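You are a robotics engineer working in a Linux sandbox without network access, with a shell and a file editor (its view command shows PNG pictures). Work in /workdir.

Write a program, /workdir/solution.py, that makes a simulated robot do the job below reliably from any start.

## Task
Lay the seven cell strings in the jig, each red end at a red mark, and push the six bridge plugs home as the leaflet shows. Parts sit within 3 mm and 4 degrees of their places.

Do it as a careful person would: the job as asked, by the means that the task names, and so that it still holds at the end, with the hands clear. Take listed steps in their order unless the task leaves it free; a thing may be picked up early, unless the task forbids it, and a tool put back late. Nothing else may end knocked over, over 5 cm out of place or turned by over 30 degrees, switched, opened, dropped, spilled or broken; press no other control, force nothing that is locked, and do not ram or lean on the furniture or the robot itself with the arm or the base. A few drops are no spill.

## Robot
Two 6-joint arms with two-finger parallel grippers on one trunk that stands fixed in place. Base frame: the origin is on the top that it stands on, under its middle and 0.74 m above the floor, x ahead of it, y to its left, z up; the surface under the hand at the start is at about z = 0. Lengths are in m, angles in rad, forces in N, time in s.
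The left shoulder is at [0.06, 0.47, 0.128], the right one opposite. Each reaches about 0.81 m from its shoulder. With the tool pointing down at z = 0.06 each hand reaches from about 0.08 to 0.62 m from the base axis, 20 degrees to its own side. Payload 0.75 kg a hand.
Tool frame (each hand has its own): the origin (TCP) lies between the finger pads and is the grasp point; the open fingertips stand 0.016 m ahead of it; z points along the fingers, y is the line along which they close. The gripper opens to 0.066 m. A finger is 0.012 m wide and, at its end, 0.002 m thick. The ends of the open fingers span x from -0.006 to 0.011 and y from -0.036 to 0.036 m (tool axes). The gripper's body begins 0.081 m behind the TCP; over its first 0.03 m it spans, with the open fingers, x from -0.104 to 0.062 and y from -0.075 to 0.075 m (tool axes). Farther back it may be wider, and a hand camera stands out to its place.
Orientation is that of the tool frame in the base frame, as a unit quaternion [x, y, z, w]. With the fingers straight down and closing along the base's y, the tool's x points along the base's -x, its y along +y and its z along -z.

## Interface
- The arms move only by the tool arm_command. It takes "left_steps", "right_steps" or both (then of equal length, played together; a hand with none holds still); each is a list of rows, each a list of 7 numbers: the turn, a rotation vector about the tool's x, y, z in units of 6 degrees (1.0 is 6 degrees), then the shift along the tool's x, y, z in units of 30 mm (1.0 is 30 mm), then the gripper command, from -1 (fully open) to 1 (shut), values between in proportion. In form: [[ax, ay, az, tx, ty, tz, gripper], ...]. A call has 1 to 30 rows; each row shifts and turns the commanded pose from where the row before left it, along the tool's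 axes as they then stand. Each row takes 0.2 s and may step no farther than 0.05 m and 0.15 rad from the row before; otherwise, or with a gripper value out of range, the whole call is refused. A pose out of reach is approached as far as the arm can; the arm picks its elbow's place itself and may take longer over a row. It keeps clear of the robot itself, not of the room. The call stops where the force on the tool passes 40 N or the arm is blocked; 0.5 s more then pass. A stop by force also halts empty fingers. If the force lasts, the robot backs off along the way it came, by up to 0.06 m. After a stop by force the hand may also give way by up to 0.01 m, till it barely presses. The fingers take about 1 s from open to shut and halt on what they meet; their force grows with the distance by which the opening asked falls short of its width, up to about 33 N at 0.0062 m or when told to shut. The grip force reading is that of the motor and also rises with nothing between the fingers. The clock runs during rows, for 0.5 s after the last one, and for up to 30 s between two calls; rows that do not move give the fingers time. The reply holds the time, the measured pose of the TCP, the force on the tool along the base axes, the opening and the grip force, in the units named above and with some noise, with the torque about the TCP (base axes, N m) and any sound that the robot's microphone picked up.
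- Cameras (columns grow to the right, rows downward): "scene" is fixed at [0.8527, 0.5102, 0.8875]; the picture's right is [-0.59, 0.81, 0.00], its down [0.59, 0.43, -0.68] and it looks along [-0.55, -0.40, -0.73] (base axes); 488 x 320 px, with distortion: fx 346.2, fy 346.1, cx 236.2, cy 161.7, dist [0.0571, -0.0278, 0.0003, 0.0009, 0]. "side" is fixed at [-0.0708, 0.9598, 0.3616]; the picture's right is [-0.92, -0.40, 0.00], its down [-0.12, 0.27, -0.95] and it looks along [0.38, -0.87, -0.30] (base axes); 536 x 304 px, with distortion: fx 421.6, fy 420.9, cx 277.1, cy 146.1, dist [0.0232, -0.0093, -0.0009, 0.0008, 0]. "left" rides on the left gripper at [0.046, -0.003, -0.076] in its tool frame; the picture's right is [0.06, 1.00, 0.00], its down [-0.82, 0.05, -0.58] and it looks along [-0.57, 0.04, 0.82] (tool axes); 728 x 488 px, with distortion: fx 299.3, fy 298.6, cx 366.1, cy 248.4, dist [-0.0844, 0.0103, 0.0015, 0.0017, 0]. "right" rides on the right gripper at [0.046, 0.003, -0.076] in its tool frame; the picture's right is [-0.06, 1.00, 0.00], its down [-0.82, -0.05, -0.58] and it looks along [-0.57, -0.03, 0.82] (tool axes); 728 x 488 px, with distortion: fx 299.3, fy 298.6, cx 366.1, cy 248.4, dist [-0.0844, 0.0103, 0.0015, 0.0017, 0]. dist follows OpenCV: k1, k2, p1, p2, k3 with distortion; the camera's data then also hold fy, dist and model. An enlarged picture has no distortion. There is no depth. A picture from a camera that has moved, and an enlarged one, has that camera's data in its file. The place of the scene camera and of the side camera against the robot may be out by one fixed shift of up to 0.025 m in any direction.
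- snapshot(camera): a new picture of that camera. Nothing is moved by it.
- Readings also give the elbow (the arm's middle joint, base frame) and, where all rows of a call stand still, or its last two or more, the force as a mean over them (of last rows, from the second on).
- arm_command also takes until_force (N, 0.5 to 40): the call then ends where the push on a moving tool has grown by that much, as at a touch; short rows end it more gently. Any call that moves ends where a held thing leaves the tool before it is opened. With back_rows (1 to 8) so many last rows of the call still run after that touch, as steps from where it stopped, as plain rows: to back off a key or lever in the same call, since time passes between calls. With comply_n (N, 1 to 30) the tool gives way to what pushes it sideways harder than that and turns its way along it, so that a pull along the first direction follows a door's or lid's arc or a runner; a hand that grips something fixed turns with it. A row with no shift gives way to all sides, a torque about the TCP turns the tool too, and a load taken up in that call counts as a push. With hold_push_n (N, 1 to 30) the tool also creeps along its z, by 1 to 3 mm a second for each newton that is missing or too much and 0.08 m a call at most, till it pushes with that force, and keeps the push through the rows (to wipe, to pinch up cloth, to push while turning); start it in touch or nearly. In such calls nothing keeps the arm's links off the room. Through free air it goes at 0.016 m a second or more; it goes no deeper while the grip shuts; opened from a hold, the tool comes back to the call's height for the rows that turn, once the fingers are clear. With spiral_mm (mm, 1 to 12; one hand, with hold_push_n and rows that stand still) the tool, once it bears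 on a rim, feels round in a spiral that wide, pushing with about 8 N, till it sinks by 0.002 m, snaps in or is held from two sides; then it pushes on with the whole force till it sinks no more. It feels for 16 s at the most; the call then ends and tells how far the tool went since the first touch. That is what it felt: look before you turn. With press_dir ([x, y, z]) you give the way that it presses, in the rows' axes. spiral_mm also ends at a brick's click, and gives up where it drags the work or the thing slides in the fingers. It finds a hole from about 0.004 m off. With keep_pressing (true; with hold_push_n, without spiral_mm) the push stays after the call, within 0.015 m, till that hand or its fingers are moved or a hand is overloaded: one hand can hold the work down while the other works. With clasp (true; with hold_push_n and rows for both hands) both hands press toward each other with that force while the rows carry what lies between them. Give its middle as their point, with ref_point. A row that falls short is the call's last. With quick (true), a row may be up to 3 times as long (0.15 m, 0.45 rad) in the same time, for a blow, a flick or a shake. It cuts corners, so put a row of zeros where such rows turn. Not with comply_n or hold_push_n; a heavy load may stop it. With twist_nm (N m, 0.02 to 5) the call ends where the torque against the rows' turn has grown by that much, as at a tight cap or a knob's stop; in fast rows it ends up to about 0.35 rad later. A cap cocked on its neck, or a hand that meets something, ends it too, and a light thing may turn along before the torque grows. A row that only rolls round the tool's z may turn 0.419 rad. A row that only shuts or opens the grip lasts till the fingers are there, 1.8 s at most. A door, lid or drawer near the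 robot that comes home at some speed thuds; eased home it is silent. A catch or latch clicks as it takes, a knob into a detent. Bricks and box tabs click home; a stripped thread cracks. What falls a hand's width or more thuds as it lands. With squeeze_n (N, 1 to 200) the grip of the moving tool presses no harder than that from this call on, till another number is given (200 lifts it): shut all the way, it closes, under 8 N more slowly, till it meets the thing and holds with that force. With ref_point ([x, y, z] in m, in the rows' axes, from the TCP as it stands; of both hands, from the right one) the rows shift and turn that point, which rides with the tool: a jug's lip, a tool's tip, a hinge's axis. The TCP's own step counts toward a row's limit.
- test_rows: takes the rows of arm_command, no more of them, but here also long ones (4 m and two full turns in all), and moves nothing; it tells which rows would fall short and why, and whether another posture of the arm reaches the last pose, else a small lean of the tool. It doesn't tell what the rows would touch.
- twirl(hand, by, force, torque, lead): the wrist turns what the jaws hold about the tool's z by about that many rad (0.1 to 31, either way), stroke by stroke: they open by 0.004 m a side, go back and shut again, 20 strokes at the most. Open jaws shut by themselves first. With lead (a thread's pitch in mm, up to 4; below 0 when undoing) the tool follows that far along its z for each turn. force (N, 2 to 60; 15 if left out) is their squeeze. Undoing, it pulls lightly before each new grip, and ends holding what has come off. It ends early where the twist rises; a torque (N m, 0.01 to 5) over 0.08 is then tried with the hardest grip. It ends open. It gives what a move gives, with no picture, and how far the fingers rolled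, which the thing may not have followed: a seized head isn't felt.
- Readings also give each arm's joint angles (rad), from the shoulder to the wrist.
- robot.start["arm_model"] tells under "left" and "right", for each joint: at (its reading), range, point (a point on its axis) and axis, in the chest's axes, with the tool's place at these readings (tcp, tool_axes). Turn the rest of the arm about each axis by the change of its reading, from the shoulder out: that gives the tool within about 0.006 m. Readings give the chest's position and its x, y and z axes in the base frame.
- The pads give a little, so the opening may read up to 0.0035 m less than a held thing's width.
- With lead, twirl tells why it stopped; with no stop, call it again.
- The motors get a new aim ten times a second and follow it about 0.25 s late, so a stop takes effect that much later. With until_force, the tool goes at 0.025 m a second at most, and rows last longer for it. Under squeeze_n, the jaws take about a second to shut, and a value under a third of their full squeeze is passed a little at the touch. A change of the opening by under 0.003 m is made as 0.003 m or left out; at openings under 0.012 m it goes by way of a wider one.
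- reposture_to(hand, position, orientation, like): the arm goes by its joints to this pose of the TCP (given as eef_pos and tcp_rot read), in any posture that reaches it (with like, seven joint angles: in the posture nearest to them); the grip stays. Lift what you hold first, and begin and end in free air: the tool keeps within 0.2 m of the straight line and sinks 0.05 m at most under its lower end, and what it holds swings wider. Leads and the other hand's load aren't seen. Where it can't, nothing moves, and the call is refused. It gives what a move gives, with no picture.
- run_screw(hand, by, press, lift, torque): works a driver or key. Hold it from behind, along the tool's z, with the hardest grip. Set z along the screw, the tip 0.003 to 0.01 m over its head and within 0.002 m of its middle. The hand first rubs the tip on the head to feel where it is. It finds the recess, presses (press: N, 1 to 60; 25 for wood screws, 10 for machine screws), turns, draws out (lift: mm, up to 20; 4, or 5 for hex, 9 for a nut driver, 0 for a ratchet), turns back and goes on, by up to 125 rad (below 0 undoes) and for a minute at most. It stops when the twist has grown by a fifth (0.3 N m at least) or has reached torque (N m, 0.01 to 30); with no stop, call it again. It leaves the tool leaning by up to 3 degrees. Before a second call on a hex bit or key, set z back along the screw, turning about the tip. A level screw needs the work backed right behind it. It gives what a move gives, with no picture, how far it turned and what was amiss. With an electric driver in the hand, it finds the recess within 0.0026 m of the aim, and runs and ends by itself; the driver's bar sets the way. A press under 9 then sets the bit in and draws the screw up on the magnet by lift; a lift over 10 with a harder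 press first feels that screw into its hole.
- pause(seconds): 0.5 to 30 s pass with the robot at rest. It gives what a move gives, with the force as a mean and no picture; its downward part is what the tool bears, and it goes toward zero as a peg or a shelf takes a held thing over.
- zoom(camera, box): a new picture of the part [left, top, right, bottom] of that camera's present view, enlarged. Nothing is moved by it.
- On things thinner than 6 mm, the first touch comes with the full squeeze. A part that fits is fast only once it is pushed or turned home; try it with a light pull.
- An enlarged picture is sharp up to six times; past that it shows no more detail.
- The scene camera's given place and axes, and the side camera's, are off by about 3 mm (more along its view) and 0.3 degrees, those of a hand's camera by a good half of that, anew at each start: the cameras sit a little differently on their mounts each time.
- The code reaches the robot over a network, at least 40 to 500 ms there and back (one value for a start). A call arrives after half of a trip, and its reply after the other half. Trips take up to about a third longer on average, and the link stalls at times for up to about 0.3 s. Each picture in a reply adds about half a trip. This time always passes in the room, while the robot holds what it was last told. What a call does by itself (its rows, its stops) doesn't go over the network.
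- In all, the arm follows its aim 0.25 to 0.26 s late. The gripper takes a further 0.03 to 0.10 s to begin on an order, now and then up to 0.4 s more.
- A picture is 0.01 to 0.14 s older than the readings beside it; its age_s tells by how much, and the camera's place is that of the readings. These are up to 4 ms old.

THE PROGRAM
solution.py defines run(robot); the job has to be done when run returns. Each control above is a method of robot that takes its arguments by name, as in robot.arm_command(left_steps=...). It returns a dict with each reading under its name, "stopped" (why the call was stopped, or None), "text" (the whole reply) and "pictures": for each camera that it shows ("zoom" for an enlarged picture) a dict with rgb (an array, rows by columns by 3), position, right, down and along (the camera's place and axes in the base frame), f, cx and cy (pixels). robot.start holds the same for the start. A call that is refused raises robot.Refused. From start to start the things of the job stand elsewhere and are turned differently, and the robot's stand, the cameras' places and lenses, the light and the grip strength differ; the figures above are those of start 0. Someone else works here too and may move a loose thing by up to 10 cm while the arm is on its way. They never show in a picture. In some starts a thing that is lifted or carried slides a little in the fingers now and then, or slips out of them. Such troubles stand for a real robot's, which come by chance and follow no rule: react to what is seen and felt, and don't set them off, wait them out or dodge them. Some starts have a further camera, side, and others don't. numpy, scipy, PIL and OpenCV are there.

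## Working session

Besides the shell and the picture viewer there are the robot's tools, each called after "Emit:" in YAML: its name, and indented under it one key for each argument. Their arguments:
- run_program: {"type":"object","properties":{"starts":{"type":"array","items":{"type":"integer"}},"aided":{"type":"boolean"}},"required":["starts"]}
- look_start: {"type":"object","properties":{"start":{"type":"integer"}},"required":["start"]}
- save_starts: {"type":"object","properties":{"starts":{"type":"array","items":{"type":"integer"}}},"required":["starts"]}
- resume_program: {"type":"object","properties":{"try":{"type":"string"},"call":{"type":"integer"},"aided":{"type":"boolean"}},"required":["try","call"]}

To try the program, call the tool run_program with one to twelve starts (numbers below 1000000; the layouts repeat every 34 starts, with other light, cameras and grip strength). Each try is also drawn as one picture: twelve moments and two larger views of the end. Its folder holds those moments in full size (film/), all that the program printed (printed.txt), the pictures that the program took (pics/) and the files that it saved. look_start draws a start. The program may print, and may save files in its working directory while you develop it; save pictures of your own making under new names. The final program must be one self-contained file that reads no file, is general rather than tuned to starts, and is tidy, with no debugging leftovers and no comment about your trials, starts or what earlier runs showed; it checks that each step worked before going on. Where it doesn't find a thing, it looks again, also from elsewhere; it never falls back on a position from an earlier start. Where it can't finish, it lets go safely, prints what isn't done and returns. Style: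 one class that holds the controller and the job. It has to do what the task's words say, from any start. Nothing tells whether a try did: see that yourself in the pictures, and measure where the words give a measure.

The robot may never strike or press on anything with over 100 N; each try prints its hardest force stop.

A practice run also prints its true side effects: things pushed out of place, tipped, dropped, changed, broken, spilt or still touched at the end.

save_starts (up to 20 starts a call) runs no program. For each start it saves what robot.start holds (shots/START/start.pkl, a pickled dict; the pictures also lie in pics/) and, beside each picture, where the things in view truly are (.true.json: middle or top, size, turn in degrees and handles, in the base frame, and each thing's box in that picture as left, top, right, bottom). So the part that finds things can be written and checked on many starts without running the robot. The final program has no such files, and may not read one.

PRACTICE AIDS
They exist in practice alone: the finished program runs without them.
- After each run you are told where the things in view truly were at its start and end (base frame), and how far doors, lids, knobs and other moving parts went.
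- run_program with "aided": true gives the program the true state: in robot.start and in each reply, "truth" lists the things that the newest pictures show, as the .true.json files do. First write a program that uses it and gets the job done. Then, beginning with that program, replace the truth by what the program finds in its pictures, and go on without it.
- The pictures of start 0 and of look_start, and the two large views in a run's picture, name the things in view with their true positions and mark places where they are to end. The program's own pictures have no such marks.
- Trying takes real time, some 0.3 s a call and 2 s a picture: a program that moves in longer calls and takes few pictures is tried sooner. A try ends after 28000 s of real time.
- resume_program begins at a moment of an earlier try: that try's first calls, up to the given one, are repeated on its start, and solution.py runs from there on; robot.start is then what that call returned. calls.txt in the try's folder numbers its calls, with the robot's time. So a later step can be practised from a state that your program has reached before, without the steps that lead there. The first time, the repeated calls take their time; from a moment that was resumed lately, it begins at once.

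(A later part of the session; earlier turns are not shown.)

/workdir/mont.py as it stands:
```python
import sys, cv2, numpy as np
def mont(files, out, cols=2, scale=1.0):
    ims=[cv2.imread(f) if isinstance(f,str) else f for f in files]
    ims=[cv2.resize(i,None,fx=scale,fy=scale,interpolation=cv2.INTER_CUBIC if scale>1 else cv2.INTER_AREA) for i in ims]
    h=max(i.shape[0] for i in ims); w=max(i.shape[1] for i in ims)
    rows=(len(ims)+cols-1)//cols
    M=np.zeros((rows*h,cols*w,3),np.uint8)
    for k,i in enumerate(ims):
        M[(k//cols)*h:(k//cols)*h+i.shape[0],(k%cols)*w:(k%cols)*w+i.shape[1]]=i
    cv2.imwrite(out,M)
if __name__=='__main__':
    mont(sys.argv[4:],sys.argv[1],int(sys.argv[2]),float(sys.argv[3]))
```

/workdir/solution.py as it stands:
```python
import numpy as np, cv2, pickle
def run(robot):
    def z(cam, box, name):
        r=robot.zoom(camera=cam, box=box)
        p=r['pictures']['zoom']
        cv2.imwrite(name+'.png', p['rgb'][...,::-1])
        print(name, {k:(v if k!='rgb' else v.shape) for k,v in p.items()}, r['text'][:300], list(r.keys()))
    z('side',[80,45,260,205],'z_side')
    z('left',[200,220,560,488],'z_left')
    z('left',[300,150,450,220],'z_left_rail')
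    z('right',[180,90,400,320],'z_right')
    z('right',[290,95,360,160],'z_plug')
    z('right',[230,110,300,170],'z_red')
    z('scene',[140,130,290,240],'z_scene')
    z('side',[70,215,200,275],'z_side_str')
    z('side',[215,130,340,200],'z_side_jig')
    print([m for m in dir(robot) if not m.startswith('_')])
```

```bash
cd /workdir; ls runs/003_start0 runs/003_start0/*; cd runs/003_start0; python3 ../../mont.py ../../v/a.png 2 1.0 $(find . -name z_left.png) $(find . -name z_left_rail.png) $(find . -name z_plug.png) $(find . -name z_red.png) $(find . -name z_side.png) $(find . -name z_side_str.png) $(find . -name z_side_jig.png) $(find . -name z_right.png)
```

```text
runs/003_start0/calls.txt
runs/003_start0/film.png
runs/003_start0/printed.txt
runs/003_start0/solution.py
runs/003_start0/z_left.png
runs/003_start0/z_left_rail.png
runs/003_start0/z_plug.png
runs/003_start0/z_red.png
runs/003_start0/z_right.png
runs/003_start0/z_scene.png
runs/003_start0/z_side.png
runs/003_start0/z_side_jig.png
runs/003_start0/z_side_str.png

runs/003_start0:
calls.txt
film
film.png
pics
printed.txt
solution.py
z_left.png
z_left_rail.png
z_plug.png
z_red.png
z_right.png
z_scene.png
z_side.png
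z_side_jig.png
z_side_str.png

runs/003_start0/film:
00_0s.png
01_0s.png
02_0s.png
03_0s.png
04_0s.png
05_0s.png
06_1s.png
07_1s.png
08_1s.png
09_1s.png
10_1s.png
11_1s.png

runs/003_start0/pics:
000_left.json
000_left.png
000_right.json
000_right.png
000_scene.json
000_scene.png
000_side.json
000_side.png
001_zoom.json
001_zoom.png
002_zoom.json
002_zoom.png
003_zoom.json
003_zoom.png
004_zoom.json
004_zoom.png
005_zoom.json
005_zoom.png
006_zoom.json
006_zoom.png
007_zoom.json
007_zoom.png
008_zoom.json
008_zoom.png
009_zoom.json
009_zoom.png
```

View /workdir/v/a.png

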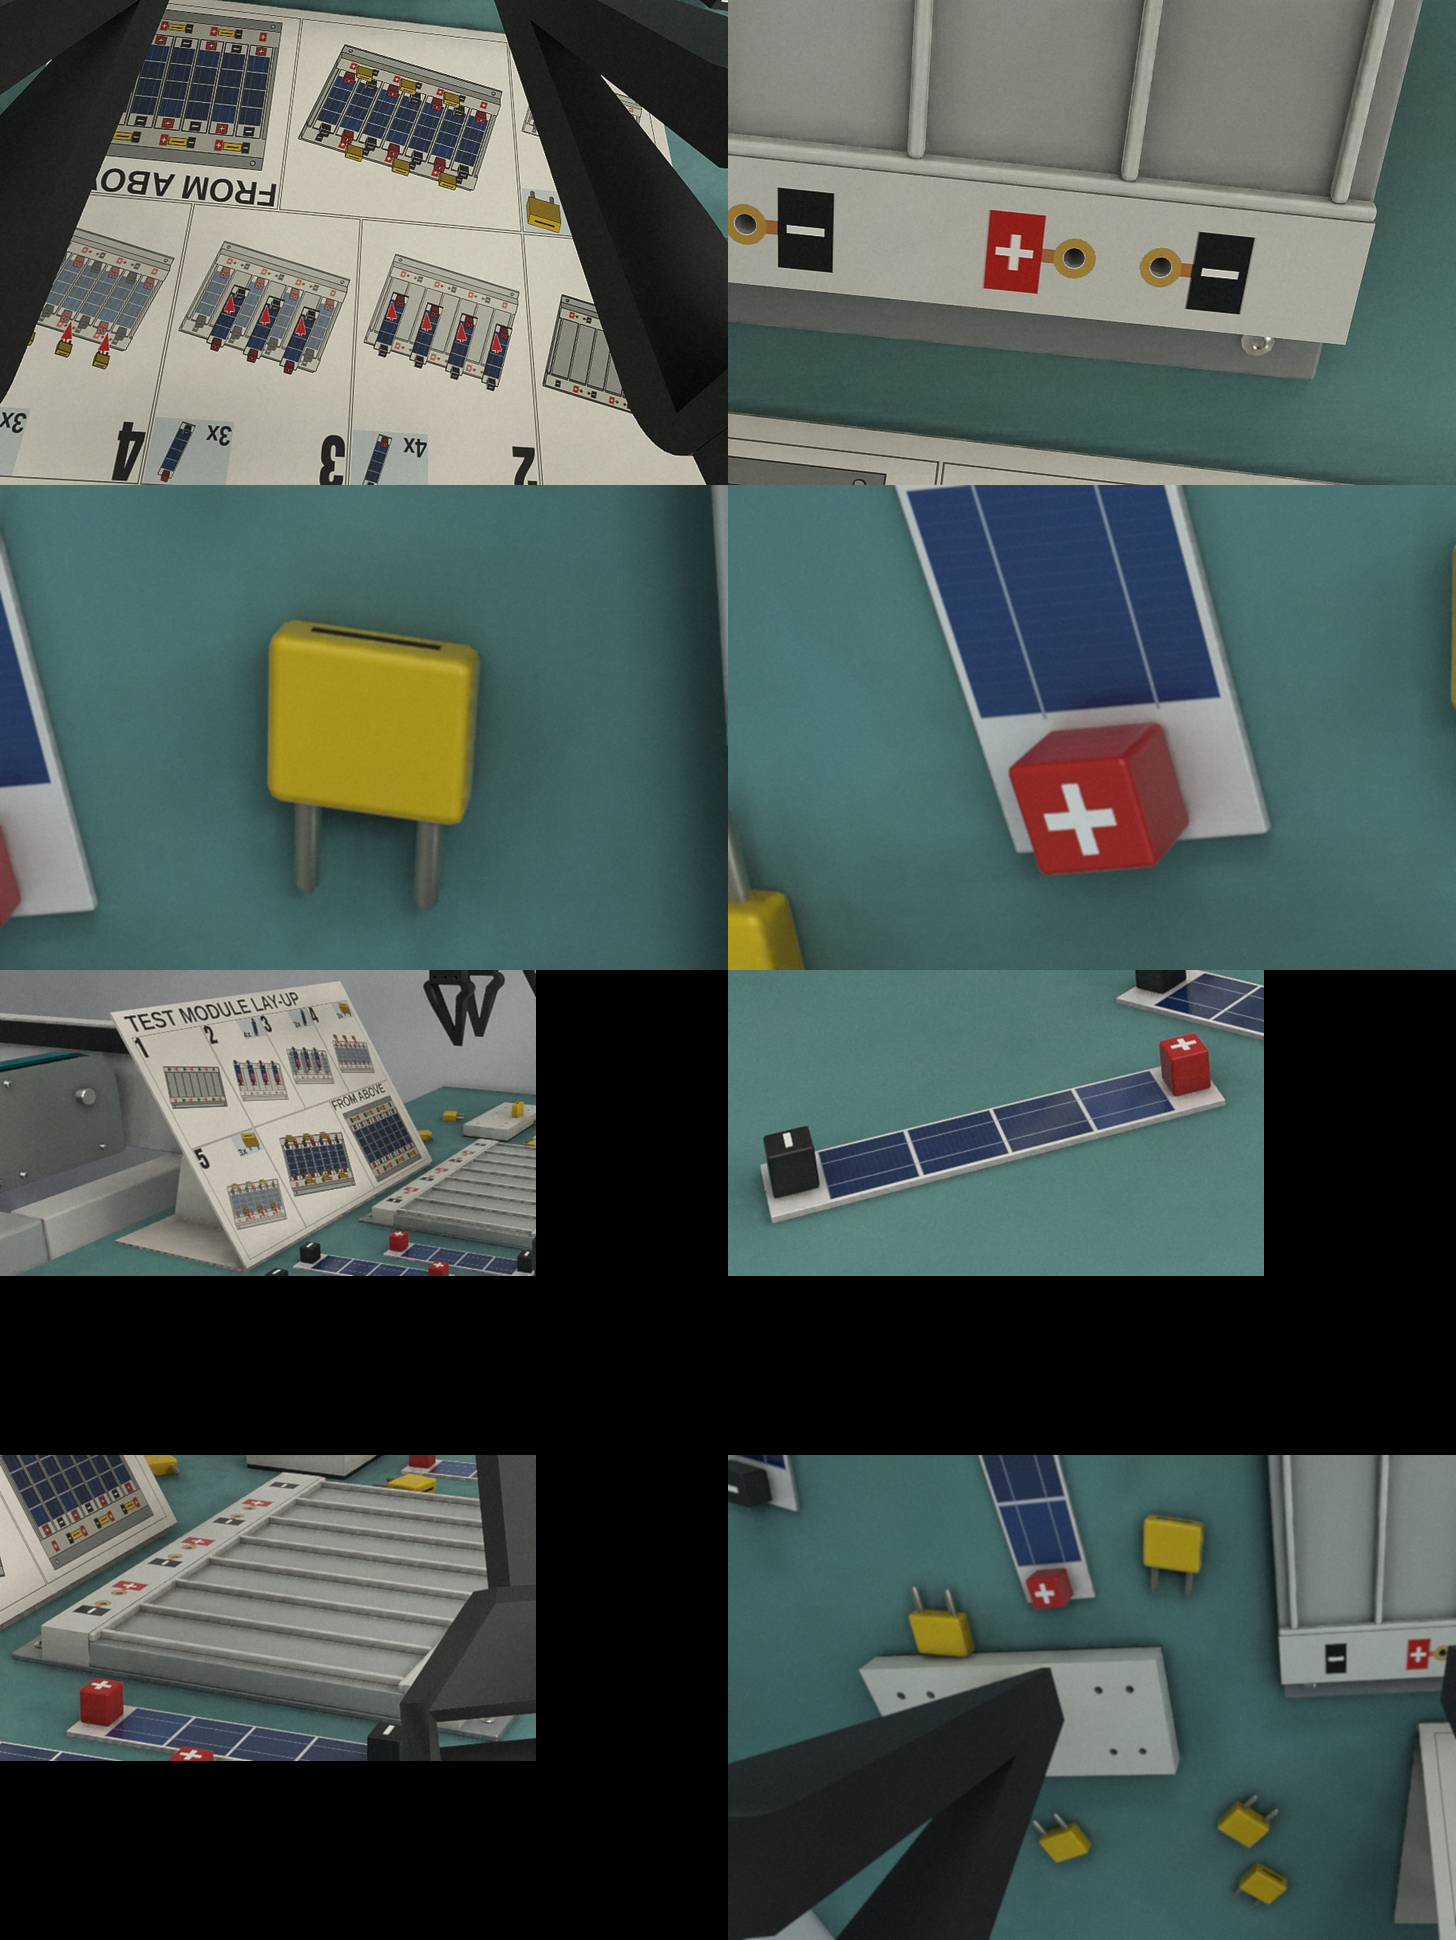

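```bash
cd /workdir; cat > base.py <<'E'
import numpy as np, cv2, pickle, time
from scipy.spatial.transform import Rotation as Rot
np.set_printoptions(precision=4, suppress=True, linewidth=170)
def pose(p,R):
    T=np.eye(4); T[:3,:3]=R; T[:3,3]=p; return T
def down(yaw=0,tilt=0):
    return Rot.from_euler('z',yaw,degrees=True).as_matrix()@np.diag([-1.,1,-1])@Rot.from_euler('y',tilt,degrees=True).as_matrix()
class B:
    def __init__(s,robot):
        s.r=robot; s.last=robot.start; s.cmd={h:s.meas(h) for h in('left','right')}; s.g={'left':-1,'right':-1}; s.log=[]
    def meas(s,h):
        return pose(s.last[h+'_eef_pos'],Rot.from_quat(s.last[h+'_tcp_rot']).as_matrix())
    def rows(s,h,T,step=0.03,ang=0.12,g=None):
        A=s.cmd[h]; d=T[:3,3]-A[:3,3]; rv=Rot.from_matrix(A[:3,:3].T@T[:3,:3]).as_rotvec()
        n=max(1,int(np.ceil(max(np.linalg.norm(d)/step,np.linalg.norm(rv)/ang))))
        out=[];R=A[:3,:3]
        if g is not None: s.g[h]=g
        for i in range(n):
            out.append([*map(float,rv/n/np.radians(6)),*map(float,R.T@d/n/0.03),float(s.g[h])]); R=R@Rot.from_rotvec(rv/n).as_matrix()
        s.cmd[h]=T.copy()
        return out
    def go(s,h,T,step=0.03,ang=0.12,g=None,still=0,**k):
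        rows=s.rows(h,T,step,ang,g)+[[0,0,0,0,0,0,float(s.g[h])]]*still
        for i in range(0,len(rows),30):
            t=time.time(); s.last=s.r.arm_command(**{h+'_steps':rows[i:i+30]},**k); s.dt=time.time()-t
        s.rep(h); return s.last
    def rep(s,h,tag=''):
        M=s.meas(h);C=s.cmd[h]
        print(tag,'t',s.last['time'],'cmd',C[:3,3],'err mm',np.round(1e3*(M[:3,3]-C[:3,3]),1),'deg',np.round(np.degrees(Rot.from_matrix(M[:3,:3]@C[:3,:3].T).as_rotvec()),2),'F',s.last[h+'_force'],'w',s.last[h+'_grip_width'],s.last['stopped'] or '')
    def snap(s,h,tag=''):
        r=s.r.snapshot(camera=h); p=r['pictures'][h]
        s.log.append(dict(tag=tag,hand=h,pic=p,read={k:v for k,v in s.last.items() if k not in('pictures',)},cmd=s.cmd.get(h),snapread={k:v for k,v in r.items() if k!='pictures'}))
        return p
    def save(s):
        pickle.dump(s.log,open('log.pkl','wb'))
E
cat base.py > solution.py; cat >> solution.py <<'E'
def run(robot):
    b=B(robot)
    T=b.cmd['left'].copy(); T[:3,3]=[0.25,0.33,0.25]
    r=b.go('left',T); print(b.dt, r['text'], r.keys(), r['pictures'].keys())
    h='right'
    b.go(h,pose([0.28,-0.05,0.2],down(0)))
    for i in range(3): b.go(h,b.cmd[h])
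    b.snap(h,'a'); print(b.log[-1]['snapread'])
    for ax in range(3):
        for sg in (1,-1):
            for i in range(8):
                T=b.cmd[h].copy(); T[ax,3]+=0.001*sg; b.go(h,T)
    for p,y,t in [([0.22,-0.05,0.2],0,0),([0.22,0.05,0.2],0,0),([0.22,0.0,0.1],0,0),([0.22,-0.1,0.1],0,0),([0.22,0.1,0.1],0,0),([0.3,0.0,0.12],0,-20),([0.3,0.0,0.2],90,0),([0.3,0.0,0.2],180,0),([0.38,0.0,0.12],180,0),([0.38,-0.1,0.12],180,0),([0.38,0.1,0.12],180,0)]:
        b.go(h,pose(p,down(y,t)),still=2); b.snap(h,str((p,y,t))); print(b.last[h+'_joint angles'])
    b.save()
E
```

```text
(no output)
```

Emit:
run_program:
  starts: [0]

```text
start 0: the program ran to its end; ended at 70 s after 76 calls; force stops 0; side effects: none; picture: runs/004_start0/film.png
truly, at the start (base frame, m): short cell string middle [0.404, 0.492, 0.011], turned 143.0 degrees; short cell string middle [0.35, 0.364, 0.011], turned 88.0 degrees; short cell string middle [0.358, 0.286, 0.011], turned 94.0 degrees; short cell string middle [0.285, 0.222, 0.011], turned -88.0 degrees; short cell string middle [0.207, -0.203, 0.011], turned 74.0 degrees; short cell string middle [0.293, -0.29, 0.011], turned -89.0 degrees; short cell string middle [0.235, -0.409, 0.011], turned 70.0 degrees; bridge plug middle [0.359, -0.219, 0.006], turned -102.0 degrees; bridge plug middle [0.543, -0.194, 0.006], turned 47.0 degrees; bridge plug middle [0.425, -0.326, 0.027], turned -91.0 degrees; bridge plug middle [0.615, -0.195, 0.006], turned -132.0 degrees; bridge plug middle [0.384, -0.364, 0.006], turned 81.0 degrees; bridge plug middle [0.554, -0.34, 0.006], turned 109.0 degrees; leaflet middle [0.571, 0.127, 0.133], turned -91.0 degrees; bridge plug holder middle [0.447, -0.326, 0.011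], turned -91.0 degrees
truly, at the end (base frame, m): short cell string middle [0.404, 0.492, 0.011], turned 143.0 degrees; short cell string middle [0.35, 0.364, 0.011], turned 88.0 degrees; short cell string middle [0.358, 0.286, 0.011], turned 94.0 degrees; short cell string middle [0.285, 0.222, 0.011], turned -88.0 degrees; short cell string middle [0.207, -0.203, 0.011], turned 74.0 degrees; short cell string middle [0.293, -0.29, 0.011], turned -89.0 degrees; short cell string middle [0.235, -0.409, 0.011], turned 70.0 degrees; bridge plug middle [0.359, -0.219, 0.006], turned -102.0 degrees; bridge plug middle [0.543, -0.194, 0.006], turned 47.0 degrees; bridge plug middle [0.425, -0.326, 0.027], turned -91.0 degrees; bridge plug middle [0.615, -0.195, 0.006], turned -132.0 degrees; bridge plug middle [0.384, -0.364, 0.006], turned 81.0 degrees; bridge plug middle [0.554, -0.34, 0.006], turned 109.0 degrees; leaflet middle [0.571, 0.127, 0.133], turned -91.0 degrees; bridge plug holder middle [0.447, -0.326, 0.011], turned -91.0 degrees
 
 t 39.8 cmd [ 0.28  -0.05   0.206] err mm [-0.9  1.9 -7.6] deg [-1.26  0.34 -0.11] F [4.6, 11.1, 1.5] w 0.066 
 t 40.6 cmd [ 0.28  -0.05   0.205] err mm [-0.6  2.4 -6.6] deg [-1.03  0.23 -0.11] F [6.8, 13.4, 3.7] w 0.066 
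 t 41.4 cmd [ 0.28  -0.05   0.204] err mm [-0.2  2.8 -6. ] deg [-0.92  0.11 -0.11] F [6.5, 14.8, 5.0] w 0.066 
 t 42.2 cmd [ 0.28  -0.05   0.203] err mm [-0.1  3.  -5.5] deg [-0.8   0.11 -0.11] F [5.4, 13.7, 4.4] w 0.066 
 t 43.0 cmd [ 0.28  -0.05   0.202] err mm [ 0.3  3.7 -4.8] deg [-0.57  0.   -0.11] F [5.7, 11.6, 5.4] w 0.066 
 t 43.7 cmd [ 0.28  -0.05   0.201] err mm [ 0.3  3.7 -3.8] deg [-0.57  0.   -0.11] F [5.3, 11.6, 4.1] w 0.066 
 t 44.5 cmd [ 0.28 -0.05  0.2 ] err mm [ 0.3  3.6 -2.8] deg [-0.57  0.   -0.11] F [5.8, 11.6, 3.9] w 0.066 
 t 46.4 cmd [ 0.22 -0.05  0.2 ] err mm [ 2.1  0.3 -5.7] deg [-1.03  0.    0.11] F [5.7, 13.1, 2.4] w 0.066 
[1.206, 0.33, 0.0, 1.236, -0.005, 1.592, 1.203]
 t 47.9 cmd [0.22 0.05 0.2 ] err mm [ 2.3 -5.3 -2.7] deg [-0.8  -0.23  0.23] F [-3.0, -9.3, -2.3] w 0.066 
[1.267, 0.871, 0.0, 0.283, -0.007, 2.0, 1.262]
 t 49.9 cmd [0.22 0.   0.1 ] err mm [-1.  -0.8 -9.2] deg [-1.26 -0.11 -0.23] F [5.0, 14.8, 0.3] w 0.066 
[1.248, 0.545, 0.0, 1.239, -0.009, 1.379, 1.253]
 t 51.9 cmd [ 0.22 -0.1   0.1 ] err mm [ 0.5 -0.7 -3.8] deg [-0.8  -0.23 -0.23] F [3.4, 11.0, 0.4] w 0.066 
[1.164, 0.229, 0.0, 1.719, -0.007, 1.204, 1.171]
 t 54.1 cmd [0.22 0.1  0.1 ] err mm [  3.  -15.3  -2.9] deg [-1.03 -0.23  0.  ] F [-1.3, -8.6, 0.3] w 0.066 
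[1.288, 1.058, 0.0, 0.267, -0.009, 1.833, 1.285]
 t 56.3 cmd [0.3  0.   0.12] err mm [ 2.7 -9.5 -9.9] deg [-0.96  0.08  0.18] F [5.0, 13.8, 0.5] w 0.066 
[1.21, 0.522, 0.0, 1.251, -0.344, 1.274, 1.29]
 t 60.2 cmd [0.3 0.  0.2] err mm [ -1.8 -14.6   0.1] deg [-0.32 -0.16 -0.16] F [-8.7, -17.0, -7.2] w 0.066 
[1.091, 0.609, 0.0, 0.761, -0.005, 1.775, -0.478]
 t 64.1 cmd [0.3 0.  0.2] err mm [ -0.5 -12.7   0.3] deg [-0.11 -0.23 -0.11] F [2.1, 5.6, 3.0] w 0.066 
[1.091, 0.62, 0.0, 0.742, -0.005, 1.778, -2.051]
 t 66.1 cmd [0.38 0.   0.12] err mm [ -2.2 -13.7  -1.6] deg [-0.46  0.11 -0.34] F [-12.4, -15.9, -4.0] w 0.066 
[0.963, 0.815, 0.0, 0.665, -0.003, 1.67, -2.175]
 t 68.0 cmd [ 0.38 -0.1   0.12] err mm [  4.5 -11.6  -5.4] deg [-0.69  0.57 -0.34] F [10.6, 10.2, 0.7] w 0.066 
[0.834, 0.478, 0.0, 1.269, -0.002, 1.408, -2.302]
 t 69.7 cmd [0.38 0.1  0.12] err mm [  2.2 -95.6   2. ] deg [-0.11  0.11  0.34] F [-3.5, -5.5, 0.8] w 0.066 
[0.974, 1.025, 0.0, 0.244, -0.002, 1.874, -2.173]
```

```bash
cd /workdir; head -c 7500 runs/004_start0/printed.txt; head -5 runs/004_start0/calls.txt; python3 - <<'E'
import pickle,sys
sys.path.insert(0,'/workdir')
from mont import mont
L=pickle.load(open('/workdir/runs/004_start0/log.pkl','rb'))
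mont([l['pic']['rgb'][...,::-1].copy() for l in L],'/workdir/v/a.png',3,0.75)
E
```

```text
 t 2.4 cmd [0.25 0.33 0.25] err mm [ 2.  -1.2 -1. ] deg [-0.69 -0.34  0.  ] F [3.9, -4.2, 4.0] w 0.066 
0.5427236557006836 time: 2.4
left_eef_pos: [0.252, 0.3288, 0.249]
left_tcp_rot: [0.003, 1.0, 0.003, -0.004]
left_force: [3.9, -4.2, 4.0]
left_ft_torque: [-0.05, -0.15, 0.09]
left_grip_width: 0.066
left_grip_force: 0.0
left_joint angles: [0.635, -0.389, 0.0, 1.892, 0.0, 1.649, 0.63]
left_elbow: [0.0131, 0.5049, 0.428]
right_eef_pos: [0.315, -0.1586, 0.2599]
right_tcp_rot: [-0.003, 1.0, -0.006, -0.009]
right_force: [-3.6, -2.0, -2.4]
right_ft_torque: [0.05, -0.08, -0.01]
right_grip_width: 0.066
right_grip_force: 0.2
right_joint angles: [0.883, 0.173, 0.0, 1.243, 0.005, 1.747, 0.874]
right_elbow: [0.1301, -0.3851, 0.413]
left joints allow a turn about the tool's z of: [3.665, -2.443]
chest position: [-0.0001, 0.0, 0.1282]
chest axes: [[1.0, 0.0, 0.0], [0.0, 1.0, 0.0], [0.0, 0.0, 1.0]] dict_keys(['stopped', 'text', 'time', 'left_eef_pos', 'left_tcp_rot', 'left_force', 'left_ft_torque', 'left_grip_width', 'left_grip_force', 'left_joint angles', 'left_elbow', 'right_eef_pos', 'right_tcp_rot', 'right_force', 'right_ft_torque', 'right_grip_width', 'right_grip_force', 'right_joint angles', 'right_elbow', "left joints allow a turn about the tool's z of", 'chest position', 'chest axes', 'pictures']) dict_keys([])
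 t 4.0 cmd [ 0.28 -0.05  0.2 ] err mm [ 0.7 -2.6 -0.4] deg [-0.57  0.23  0.46] F [-5.2, -11.8, -4.7] w 0.066 
 t 4.8 cmd [ 0.28 -0.05  0.2 ] err mm [ 0.9 -2.1 -0.4] deg [-0.57  0.11  0.46] F [-5.6, -12.2, -4.9] w 0.066 
 t 5.6 cmd [ 0.28 -0.05  0.2 ] err mm [ 1.3 -2.1 -0.4] deg [-0.57  0.11  0.46] F [-5.4, -11.4, -3.4] w 0.066 
 t 6.4 cmd [ 0.28 -0.05  0.2 ] err mm [ 1.3 -2.  -0.3] deg [-0.46  0.11  0.46] F [-6.0, -10.3, -3.6] w 0.066 
{'stopped': None, 'text': 'taken', 'taken': ''}
 t 7.4 cmd [ 0.281 -0.05   0.2  ] err mm [ 0.8 -1.1 -0.4] deg [-0.46  0.11  0.46] F [-6.5, -12.4, -5.0] w 0.066 
 t 8.2 cmd [ 0.282 -0.05   0.2  ] err mm [-0.1 -1.  -0.3] deg [-0.46  0.11  0.46] F [-5.6, -11.5, -6.1] w 0.066 
 t 9.0 cmd [ 0.283 -0.05   0.2  ] err mm [-0.6 -0.3  1.1] deg [-0.46  0.    0.34] F [-5.5, -9.8, -4.2] w 0.066 
 t 9.8 cmd [ 0.284 -0.05   0.2  ] err mm [-1.4 -0.2  1.1] deg [-0.46 -0.11  0.34] F [-3.0, -6.1, -2.0] w 0.066 
 t 10.6 cmd [ 0.285 -0.05   0.2  ] err mm [-2.4 -0.1  1.1] deg [-0.46 -0.11  0.34] F [-3.6, -5.2, -1.5] w 0.066 
 t 11.3 cmd [ 0.286 -0.05   0.2  ] err mm [-2.5 -0.2  1.2] deg [-0.34 -0.11  0.23] F [-3.9, -6.7, -2.0] w 0.066 
 t 12.2 cmd [ 0.287 -0.05   0.2  ] err mm [-2.9 -0.2  1. ] deg [-0.34 -0.11  0.11] F [-5.1, -10.6, -2.9] w 0.066 
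 t 12.9 cmd [ 0.288 -0.05   0.2  ] err mm [-3.3  0.9  0.5] deg [-0.34 -0.11  0.11] F [-7.4, -12.6, -6.3] w 0.066 
 t 13.7 cmd [ 0.287 -0.05   0.2  ] err mm [-2.1  0.9  0.5] deg [-0.34 -0.11  0.11] F [-3.2, -4.5, -1.6] w 0.066 
 t 14.5 cmd [ 0.286 -0.05   0.2  ] err mm [-1.   1.   0.5] deg [-0.34 -0.11  0.11] F [-0.7, -1.5, -0.4] w 0.066 
 t 15.3 cmd [ 0.285 -0.05   0.2  ] err mm [ 0.3  1.4 -0.2] deg [-0.34 -0.23  0.11] F [3.9, 8.1, 5.4] w 0.066 
 t 16.1 cmd [ 0.284 -0.05   0.2  ] err mm [ 1.2  1.3 -0.4] deg [-0.34 -0.11  0.11] F [4.4, 7.8, 4.5] w 0.066 
 t 16.9 cmd [ 0.283 -0.05   0.2  ] err mm [ 2.2  1.2 -0.5] deg [-0.34 -0.11  0.11] F [5.5, 7.7, 4.3] w 0.066 
 t 17.7 cmd [ 0.282 -0.05   0.2  ] err mm [ 2.8  0.9 -2.4] deg [-0.46 -0.11  0.  ] F [6.1, 9.7, 5.2] w 0.066 
 t 18.4 cmd [ 0.281 -0.05   0.2  ] err mm [ 2.9  1.5 -2.1] deg [-0.46 -0.11  0.  ] F [5.5, 6.8, 3.1] w 0.066 
 t 19.2 cmd [ 0.28 -0.05  0.2 ] err mm [ 3.7  1.3 -2.5] deg [-0.46  0.    0.  ] F [6.1, 10.4, 3.4] w 0.066 
 t 20.0 cmd [ 0.28  -0.049  0.2  ] err mm [ 2.9  0.6 -2.5] deg [-0.46  0.   -0.11] F [5.1, 10.7, 3.4] w 0.066 
 t 20.8 cmd [ 0.28  -0.048  0.2  ] err mm [ 1.3 -0.4 -2.6] deg [-0.57  0.   -0.11] F [-1.0, -3.5, -2.8] w 0.066 
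 t 21.6 cmd [ 0.28  -0.047  0.2  ] err mm [ 1.2 -1.5 -1.8] deg [-0.69  0.   -0.11] F [-4.5, -9.9, -4.8] w 0.066 
 t 22.4 cmd [ 0.28  -0.046  0.2  ] err mm [ 1.1 -2.3 -1.3] deg [-0.57  0.   -0.11] F [-3.4, -10.2, -6.0] w 0.066 
 t 23.2 cmd [ 0.28  -0.045  0.2  ] err mm [ 0.8 -2.   1.3] deg [-0.34 -0.11 -0.11] F [-6.1, -12.7, -5.6] w 0.066 
 t 24.0 cmd [ 0.28  -0.044  0.2  ] err mm [ 0.5 -2.2  0.8] deg [-0.34 -0.11 -0.11] F [-5.9, -12.8, -5.1] w 0.066 
 t 24.8 cmd [ 0.28  -0.043  0.2  ] err mm [ 0.1 -2.2  0.5] deg [-0.34 -0.11 -0.11] F [-6.6, -13.3, -5.8] w 0.066 
 t 25.5 cmd [ 0.28  -0.042  0.2  ] err mm [ 0.2 -2.9  0.2] deg [-0.34 -0.11 -0.11] F [-6.1, -13.6, -4.7] w 0.066 
 t 26.3 cmd [ 0.28  -0.043  0.2  ] err mm [ 0.3 -1.8  0.1] deg [-0.34 -0.11 -0.11] F [-3.1, -5.5, -2.6] w 0.066 
 t 27.1 cmd [ 0.28  -0.044  0.2  ] err mm [ 0.6 -0.6  0.2] deg [-0.34 -0.23 -0.11] F [-0.2, 0.1, 1.9] w 0.066 
 t 27.9 cmd [ 0.28  -0.045  0.2  ] err mm [ 0.8  0.8 -0.1] deg [-0.23 -0.23 -0.11] F [3.5, 8.0, 3.8] w 0.066 
 t 28.7 cmd [ 0.28  -0.046  0.2  ] err mm [ 0.7  2.1 -0.4] deg [-0.23 -0.23 -0.11] F [3.4, 7.4, 3.4] w 0.066 
 t 29.5 cmd [ 0.28  -0.047  0.2  ] err mm [ 0.5  2.3 -2.6] deg [-0.46 -0.11 -0.11] F [5.7, 10.5, 3.8] w 0.066 
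 t 30.3 cmd [ 0.28  -0.048  0.2  ] err mm [ 0.5  3.3 -2.6] deg [-0.46 -0.11 -0.11] F [5.5, 9.5, 3.7] w 0.066 
 t 31.1 cmd [ 0.28  -0.049  0.2  ] err mm [ 0.1  3.7 -4.7] deg [-0.69  0.   -0.11] F [6.2, 12.5, 4.2] w 0.066 
 t 31.9 cmd [ 0.28 -0.05  0.2 ] err mm [-0.3  3.8 -6.8] deg [-0.92  0.11 -0.11] F [7.5, 14.9, 3.4] w 0.066 
 t 32.6 cmd [ 0.28  -0.05   0.201] err mm [-0.4  3.5 -7.7] deg [-1.03  0.23 -0.11] F [1.7, 7.0, -0.5] w 0.066 
 t 33.4 cmd [ 0.28  -0.05   0.202] err mm [-0.8  2.9 -8.5] deg [-1.15  0.23 -0.11] F [1.7, 5.1, -1.5] w 0.066 
 t 34.2 cmd [ 0.28  -0.05   0.203] err mm [-1.   2.2 -9.3] deg [-1.26  0.23 -0.11] F [1.2, 2.0, -3.4] w 0.066 
 t 35.0 cmd [ 0.28  -0.05   0.204] err mm [-1.2  1.7 -8.7] deg [-1.38  0.46 -0.11] F [-2.1, -3.0, -5.9] w 0.066 
 t 35.8 cmd [ 0.28  -0.05   0.205] err mm [-1.1  1.8 -9.4] deg [-1.26  0.34 -0.11] F [-1.7, -2.8, -5.3] w 0.066 
 t 36.6 cmd [ 0.28  -0.05   0.206] err mm [-1.1  1.8 -9.2] deg [-1.38  0.46 -0.11] F [-1.8, -3.5, -5.7] w 0.066 
 t 37.4 cmd [ 0.28  -0.05   0.207] err mm [-1.1  1.5 -9.3] deg [-1.38  0.46 -0.11] F [-1.5, -2.5, -4.5] w 0.066 
 t 38.2 cmd [ 0.28  -0.05   0.208] err mm [ -1.    1.5 -10. ] deg [-1.26  0.34 -0.11] F [1.3, 2.8, -2.5] w 0.066 
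 t 39.0 cmd [ 0.28  -0.05   0.207] err mm [-1.   1.5 -8.8] deg [-1.26  0.34 -0.11] F [2.1, 4.3, -2.0] w 0.066 
 t 39.8 cmd [ 0.28  -0.05   0.206] err mm [-0.9  1.9 -7.6] deg [-1.26  0.34 -0.11] F [4.6, 11.1, 1.5] w 0.066 
 t 40.6 cmd [ 0.28  -0.05   0.205] err mm [-0.6  2.4 -6.6] deg [-1.03  0.23 -0.11] F [6.8, 13.4, 3.7] w 0.066 
 t 41.4 cmd [ 0.28  -0.05   0.204] err mm [-0.2  2.8 -6. ] deg [-0.92  0.11 -0.11] F [6.5, 14.8, 5.0] w 0.066 
 t 42.2 cmd [ 0.28  -0.05   0.203] err mm [-0.1  3.  -5.5] deg [-0.8   0.11 -0.11] F [5.4, 13.7, 4.4] w 0.066 
 t 43.0 cmd [ 0.28  -0.05   0.202] err mm [ 0.3  3.7 -4.8] deg [-0.57  0.   -0.11] F [5.7, 11.6, 5.4] w 0.066 
 t 43.7 cmd [ 0.28  -0.05   0.201] err mm [ 0.3  3.7 -3.8] deg [-0.57  0.   -0.11] F [5.3, 11.6, 4.1] w 0.066 
 t 44.5 cmd [ 0.28 -0.05  0.2 ] err mm [ 0.3  3.6 -2.8] deg [-0.57  0.   -0.11] F [5.8, 11.6, 3.9] w 0.066 
 t 46.4 cmd [ 0.22 -0.05  0.2 ] err mm [ 2.1  0.3 -5.7] deg [-1.03  0.    0.11] F [5.7, 13.1, 2.4] w 0.066 
[1.206, 0.33, 0.0, 1.236, -0.005, 1.592, 1.203]
 t 47.9 cmd [0.22 0.05 0.2 ] err mm [ 2.3 -5.3 -2.7] deg [-0.8  -0.23  0.23] F [-3.0, -9.3, -2.3] w 0.066 
[1.267, 0.871, 0.0, 0.283, -0.007, 2.0, 1.262]
 t 49.9 cmd [1 2.4 s arm_command
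2 4.0 s arm_command
3 4.8 s arm_command
4 5.6 s arm_command
5 6.4 s arm_command
```

View /workdir/v/a.png

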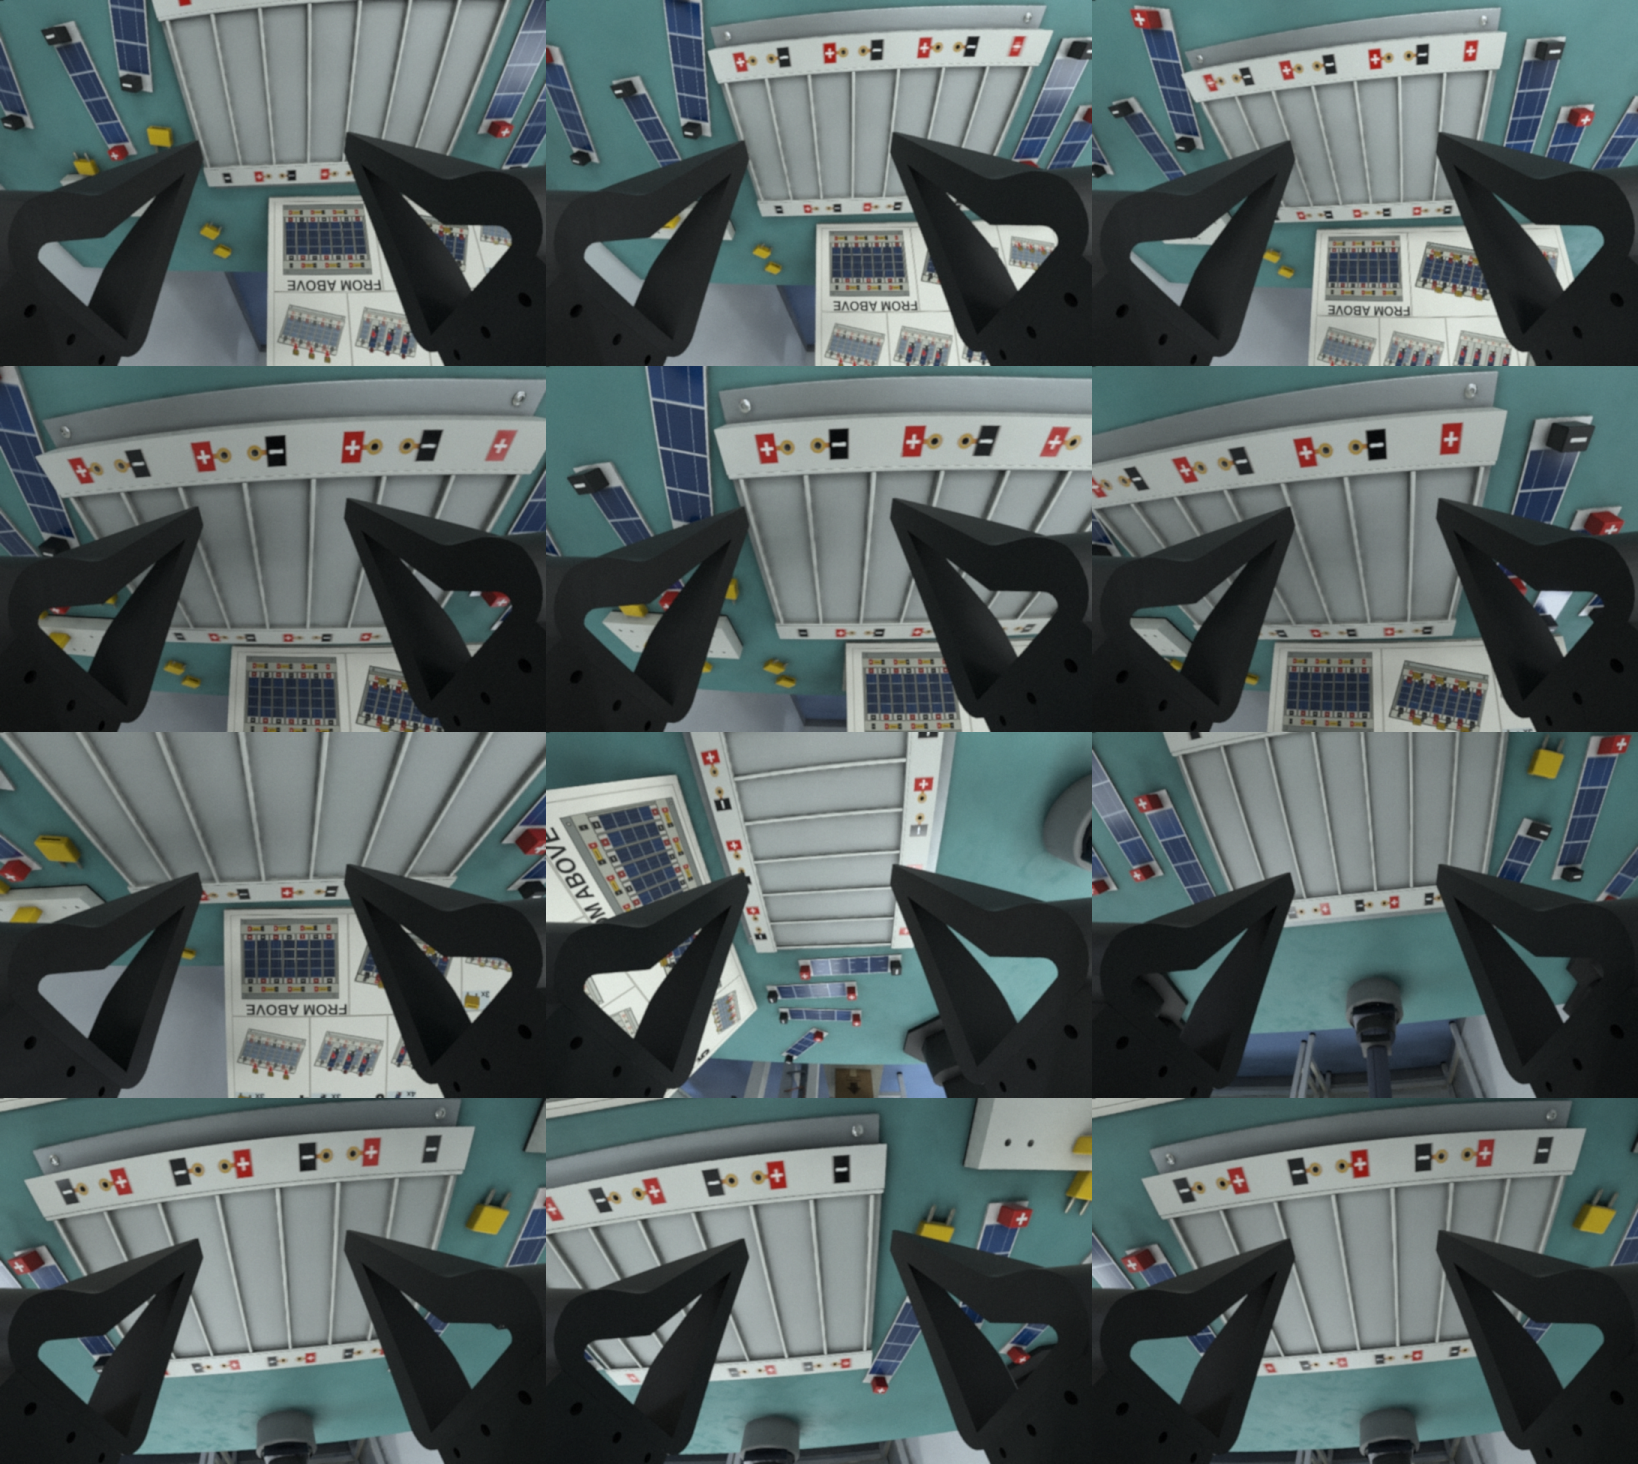

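```bash
cd /workdir; cat >> base.py <<'E'
    def zoom(s,h,box,tag=''):
        r=s.r.zoom(camera=h,box=box); p=r['pictures']['zoom']
        s.log.append(dict(tag=tag,hand=h,pic=p,zoom=box,read={k:v for k,v in s.last.items() if k not in('pictures',)},cmd=s.cmd.get(h),truth=r.get('truth')))
        return p
E
cat base.py > solution.py; cat >> solution.py <<'E'
def run(robot):
    b=B(robot)
    T=b.cmd['left'].copy(); T[:3,3]=[0.25,0.33,0.25]
    r=b.go('left',T)
    h='right'
    def at(p,y,t,boxes):
        b.go(h,pose(p,down(y,t)),still=2); b.snap(h,str((p,y,t)))
        for bx in boxes: b.zoom(h,bx,str((p,y,t)))
    at([0.22,-0.05,0.2],0,0,[])
    at([0.21,-0.1,0.12],0,10,[[200,40,530,260]])
    at([0.19,-0.13,0.07],0,0,[[250,60,480,215]])
    at([0.37,-0.22,0.12],0,0,[])
    at([0.37,-0.22,0.05],0,0,[[270,80,460,210]])
    at([0.38,-0.28,0.07],0,0,[[250,60,480,215]])
    at([0.42,-0.326,0.09],0,0,[[250,100,480,255]])
    at([0.42,-0.326,0.09],90,0,[[250,100,480,255]])
    at([0.3,-0.22,0.08],90,-20,[[200,60,530,280]])
    at([0.3,-0.1,0.2],0,0,[])
    b.go('left',pose([0.3,0.2,0.2],down(-90,-50)),still=2); b.snap('left')
    b.go(h,b.cmd[h],g=1,still=6); b.snap(h); b.zoom(h,[290,130,450,240]); b.snap('left')
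    b.zoom('side',[200,0,400,130])
    b.save()
E
```

```text
(no output)
```

Emit:
run_program:
  starts: [0]
  aided: true

```text
start 0: the program ran to its end; ended at 35 s after 35 calls; force stops 0; side effects: none; picture: runs/005_start0/film.png
truly, at the start (base frame, m): short cell string middle [0.404, 0.492, 0.011], turned 143.0 degrees; short cell string middle [0.35, 0.364, 0.011], turned 88.0 degrees; short cell string middle [0.358, 0.286, 0.011], turned 94.0 degrees; short cell string middle [0.285, 0.222, 0.011], turned -88.0 degrees; short cell string middle [0.207, -0.203, 0.011], turned 74.0 degrees; short cell string middle [0.293, -0.29, 0.011], turned -89.0 degrees; short cell string middle [0.235, -0.409, 0.011], turned 70.0 degrees; bridge plug middle [0.359, -0.219, 0.006], turned -102.0 degrees; bridge plug middle [0.543, -0.194, 0.006], turned 47.0 degrees; bridge plug middle [0.425, -0.326, 0.027], turned -91.0 degrees; bridge plug middle [0.615, -0.195, 0.006], turned -132.0 degrees; bridge plug middle [0.384, -0.364, 0.006], turned 81.0 degrees; bridge plug middle [0.554, -0.34, 0.006], turned 109.0 degrees; leaflet middle [0.571, 0.127, 0.133], turned -91.0 degrees; bridge plug holder middle [0.447, -0.326, 0.011], turned -91.0 degrees
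truly, at the end (base frame, m): short cell string middle [0.404, 0.492, 0.011], turned 143.0 degrees; short cell string middle [0.35, 0.364, 0.011], turned 88.0 degrees; short cell string middle [0.358, 0.286, 0.011], turned 94.0 degrees; short cell string middle [0.285, 0.222, 0.011], turned -88.0 degrees; short cell string middle [0.207, -0.203, 0.011], turned 74.0 degrees; short cell string middle [0.293, -0.29, 0.011], turned -89.0 degrees; short cell string middle [0.235, -0.409, 0.011], turned 70.0 degrees; bridge plug middle [0.359, -0.219, 0.006], turned -102.0 degrees; bridge plug middle [0.543, -0.194, 0.006], turned 47.0 degrees; bridge plug middle [0.425, -0.326, 0.027], turned -91.0 degrees; bridge plug middle [0.615, -0.195, 0.006], turned -132.0 degrees; bridge plug middle [0.384, -0.364, 0.006], turned 81.0 degrees; bridge plug middle [0.554, -0.34, 0.006], turned 109.0 degrees; leaflet middle [0.571, 0.127, 0.133], turned -91.0 degrees; bridge plug holder middle [0.447, -0.326, 0.011], turned -91.0 degrees
 t 2.4 cmd [0.25 0.33 0.25] err mm [ 2.1 -1.4 -0.8] deg [-0.69 -0.34  0.12] F [3.9, -4.2, 4.0] w 0.066 
 t 4.6 cmd [ 0.22 -0.05  0.2 ] err mm [ 1.2 -2.1 -1. ] deg [-0.34 -0.11  0.23] F [-3.8, -11.5, -3.8] w 0.066 
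 t 6.5 cmd [ 0.21 -0.1   0.12] err mm [ 0.2  2.8 -3.4] deg [-0.82 -0.36 -0.16] F [4.5, 11.0, 1.0] w 0.066 
 t 8.4 cmd [ 0.19 -0.13  0.07] err mm [ 2.7  1.  -2.2] deg [-0.46  0.    0.23] F [4.3, 9.1, -0.7] w 0.066 
 t 11.0 cmd [ 0.37 -0.22  0.12] err mm [-2.6 -2.  -0.2] deg [-0.11  0.11 -0.34] F [-7.6, -5.8, -3.1] w 0.066 
 t 12.7 cmd [ 0.37 -0.22  0.05] err mm [3.2 2.9 6.9] deg [ 0.46 -0.57 -0.34] F [1.4, 1.6, 4.6] w 0.066 
 t 14.6 cmd [ 0.38 -0.28  0.07] err mm [ 0.4  2.6 -1.6] deg [ 0.    0.34 -0.34] F [8.2, 5.7, -2.8] w 0.066 
 t 16.5 cmd [ 0.42  -0.326  0.09 ] err mm [-4.4  2.  -0.1] deg [ 0.23  0.46 -0.46] F [-7.7, -2.8, -1.8] w 0.066 
 t 20.5 cmd [ 0.42  -0.326  0.09 ] err mm [-2.2  1.5 -1. ] deg [ 0.57  0.4  -0.4 ] F [-4.2, -0.9, -1.2] w 0.066 
 t 22.9 cmd [ 0.3  -0.22  0.08] err mm [3.8 1.  0.2] deg [0.03 0.31 0.14] F [7.4, 5.7, -1.1] w 0.066 
 t 27.2 cmd [ 0.3 -0.1  0.2] err mm [-0.2 -2.7 -0.1] deg [-0.34  0.   -0.11] F [-4.6, -8.3, -3.6] w 0.066 
 t 31.3 cmd [0.3 0.2 0.2] err mm [-3.8  0.6  1.8] deg [-0.23  0.01 -0.36] F [-2.7, 1.5, 0.5] w 0.066 
 t 34.2 cmd [ 0.3 -0.1  0.2] err mm [ 0.  -1.7  0.2] deg [-0.11 -0.11 -0.11] F [-3.2, -5.3, -1.4] w 0.0
```

```bash
cd /workdir; python3 - <<'E'
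import pickle,sys
sys.path.insert(0,'/workdir')
from mont import mont
L=pickle.load(open('/workdir/runs/005_start0/log.pkl','rb'))
for i,l in enumerate(L): print(i,l['tag'],l.get('zoom'),l['hand'])
idx=[2,4,7,9,11,15,17,19,20,21]
mont([L[i]['pic']['rgb'][...,::-1].copy() for i in idx if i<len(L)],'/workdir/v/a.png',2,1)
E
```

```text
0 ([0.22, -0.05, 0.2], 0, 0) None right
1 ([0.21, -0.1, 0.12], 0, 10) None right
2 ([0.21, -0.1, 0.12], 0, 10) [200, 40, 530, 260] right
3 ([0.19, -0.13, 0.07], 0, 0) None right
4 ([0.19, -0.13, 0.07], 0, 0) [250, 60, 480, 215] right
5 ([0.37, -0.22, 0.12], 0, 0) None right
6 ([0.37, -0.22, 0.05], 0, 0) None right
7 ([0.37, -0.22, 0.05], 0, 0) [270, 80, 460, 210] right
8 ([0.38, -0.28, 0.07], 0, 0) None right
9 ([0.38, -0.28, 0.07], 0, 0) [250, 60, 480, 215] right
10 ([0.42, -0.326, 0.09], 0, 0) None right
11 ([0.42, -0.326, 0.09], 0, 0) [250, 100, 480, 255] right
12 ([0.42, -0.326, 0.09], 90, 0) None right
13 ([0.42, -0.326, 0.09], 90, 0) [250, 100, 480, 255] right
14 ([0.3, -0.22, 0.08], 90, -20) None right
15 ([0.3, -0.22, 0.08], 90, -20) [200, 60, 530, 280] right
16 ([0.3, -0.1, 0.2], 0, 0) None right
17  None left
18  None right
19  [290, 130, 450, 240] right
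20  None left
21  [200, 0, 400, 130] side
```

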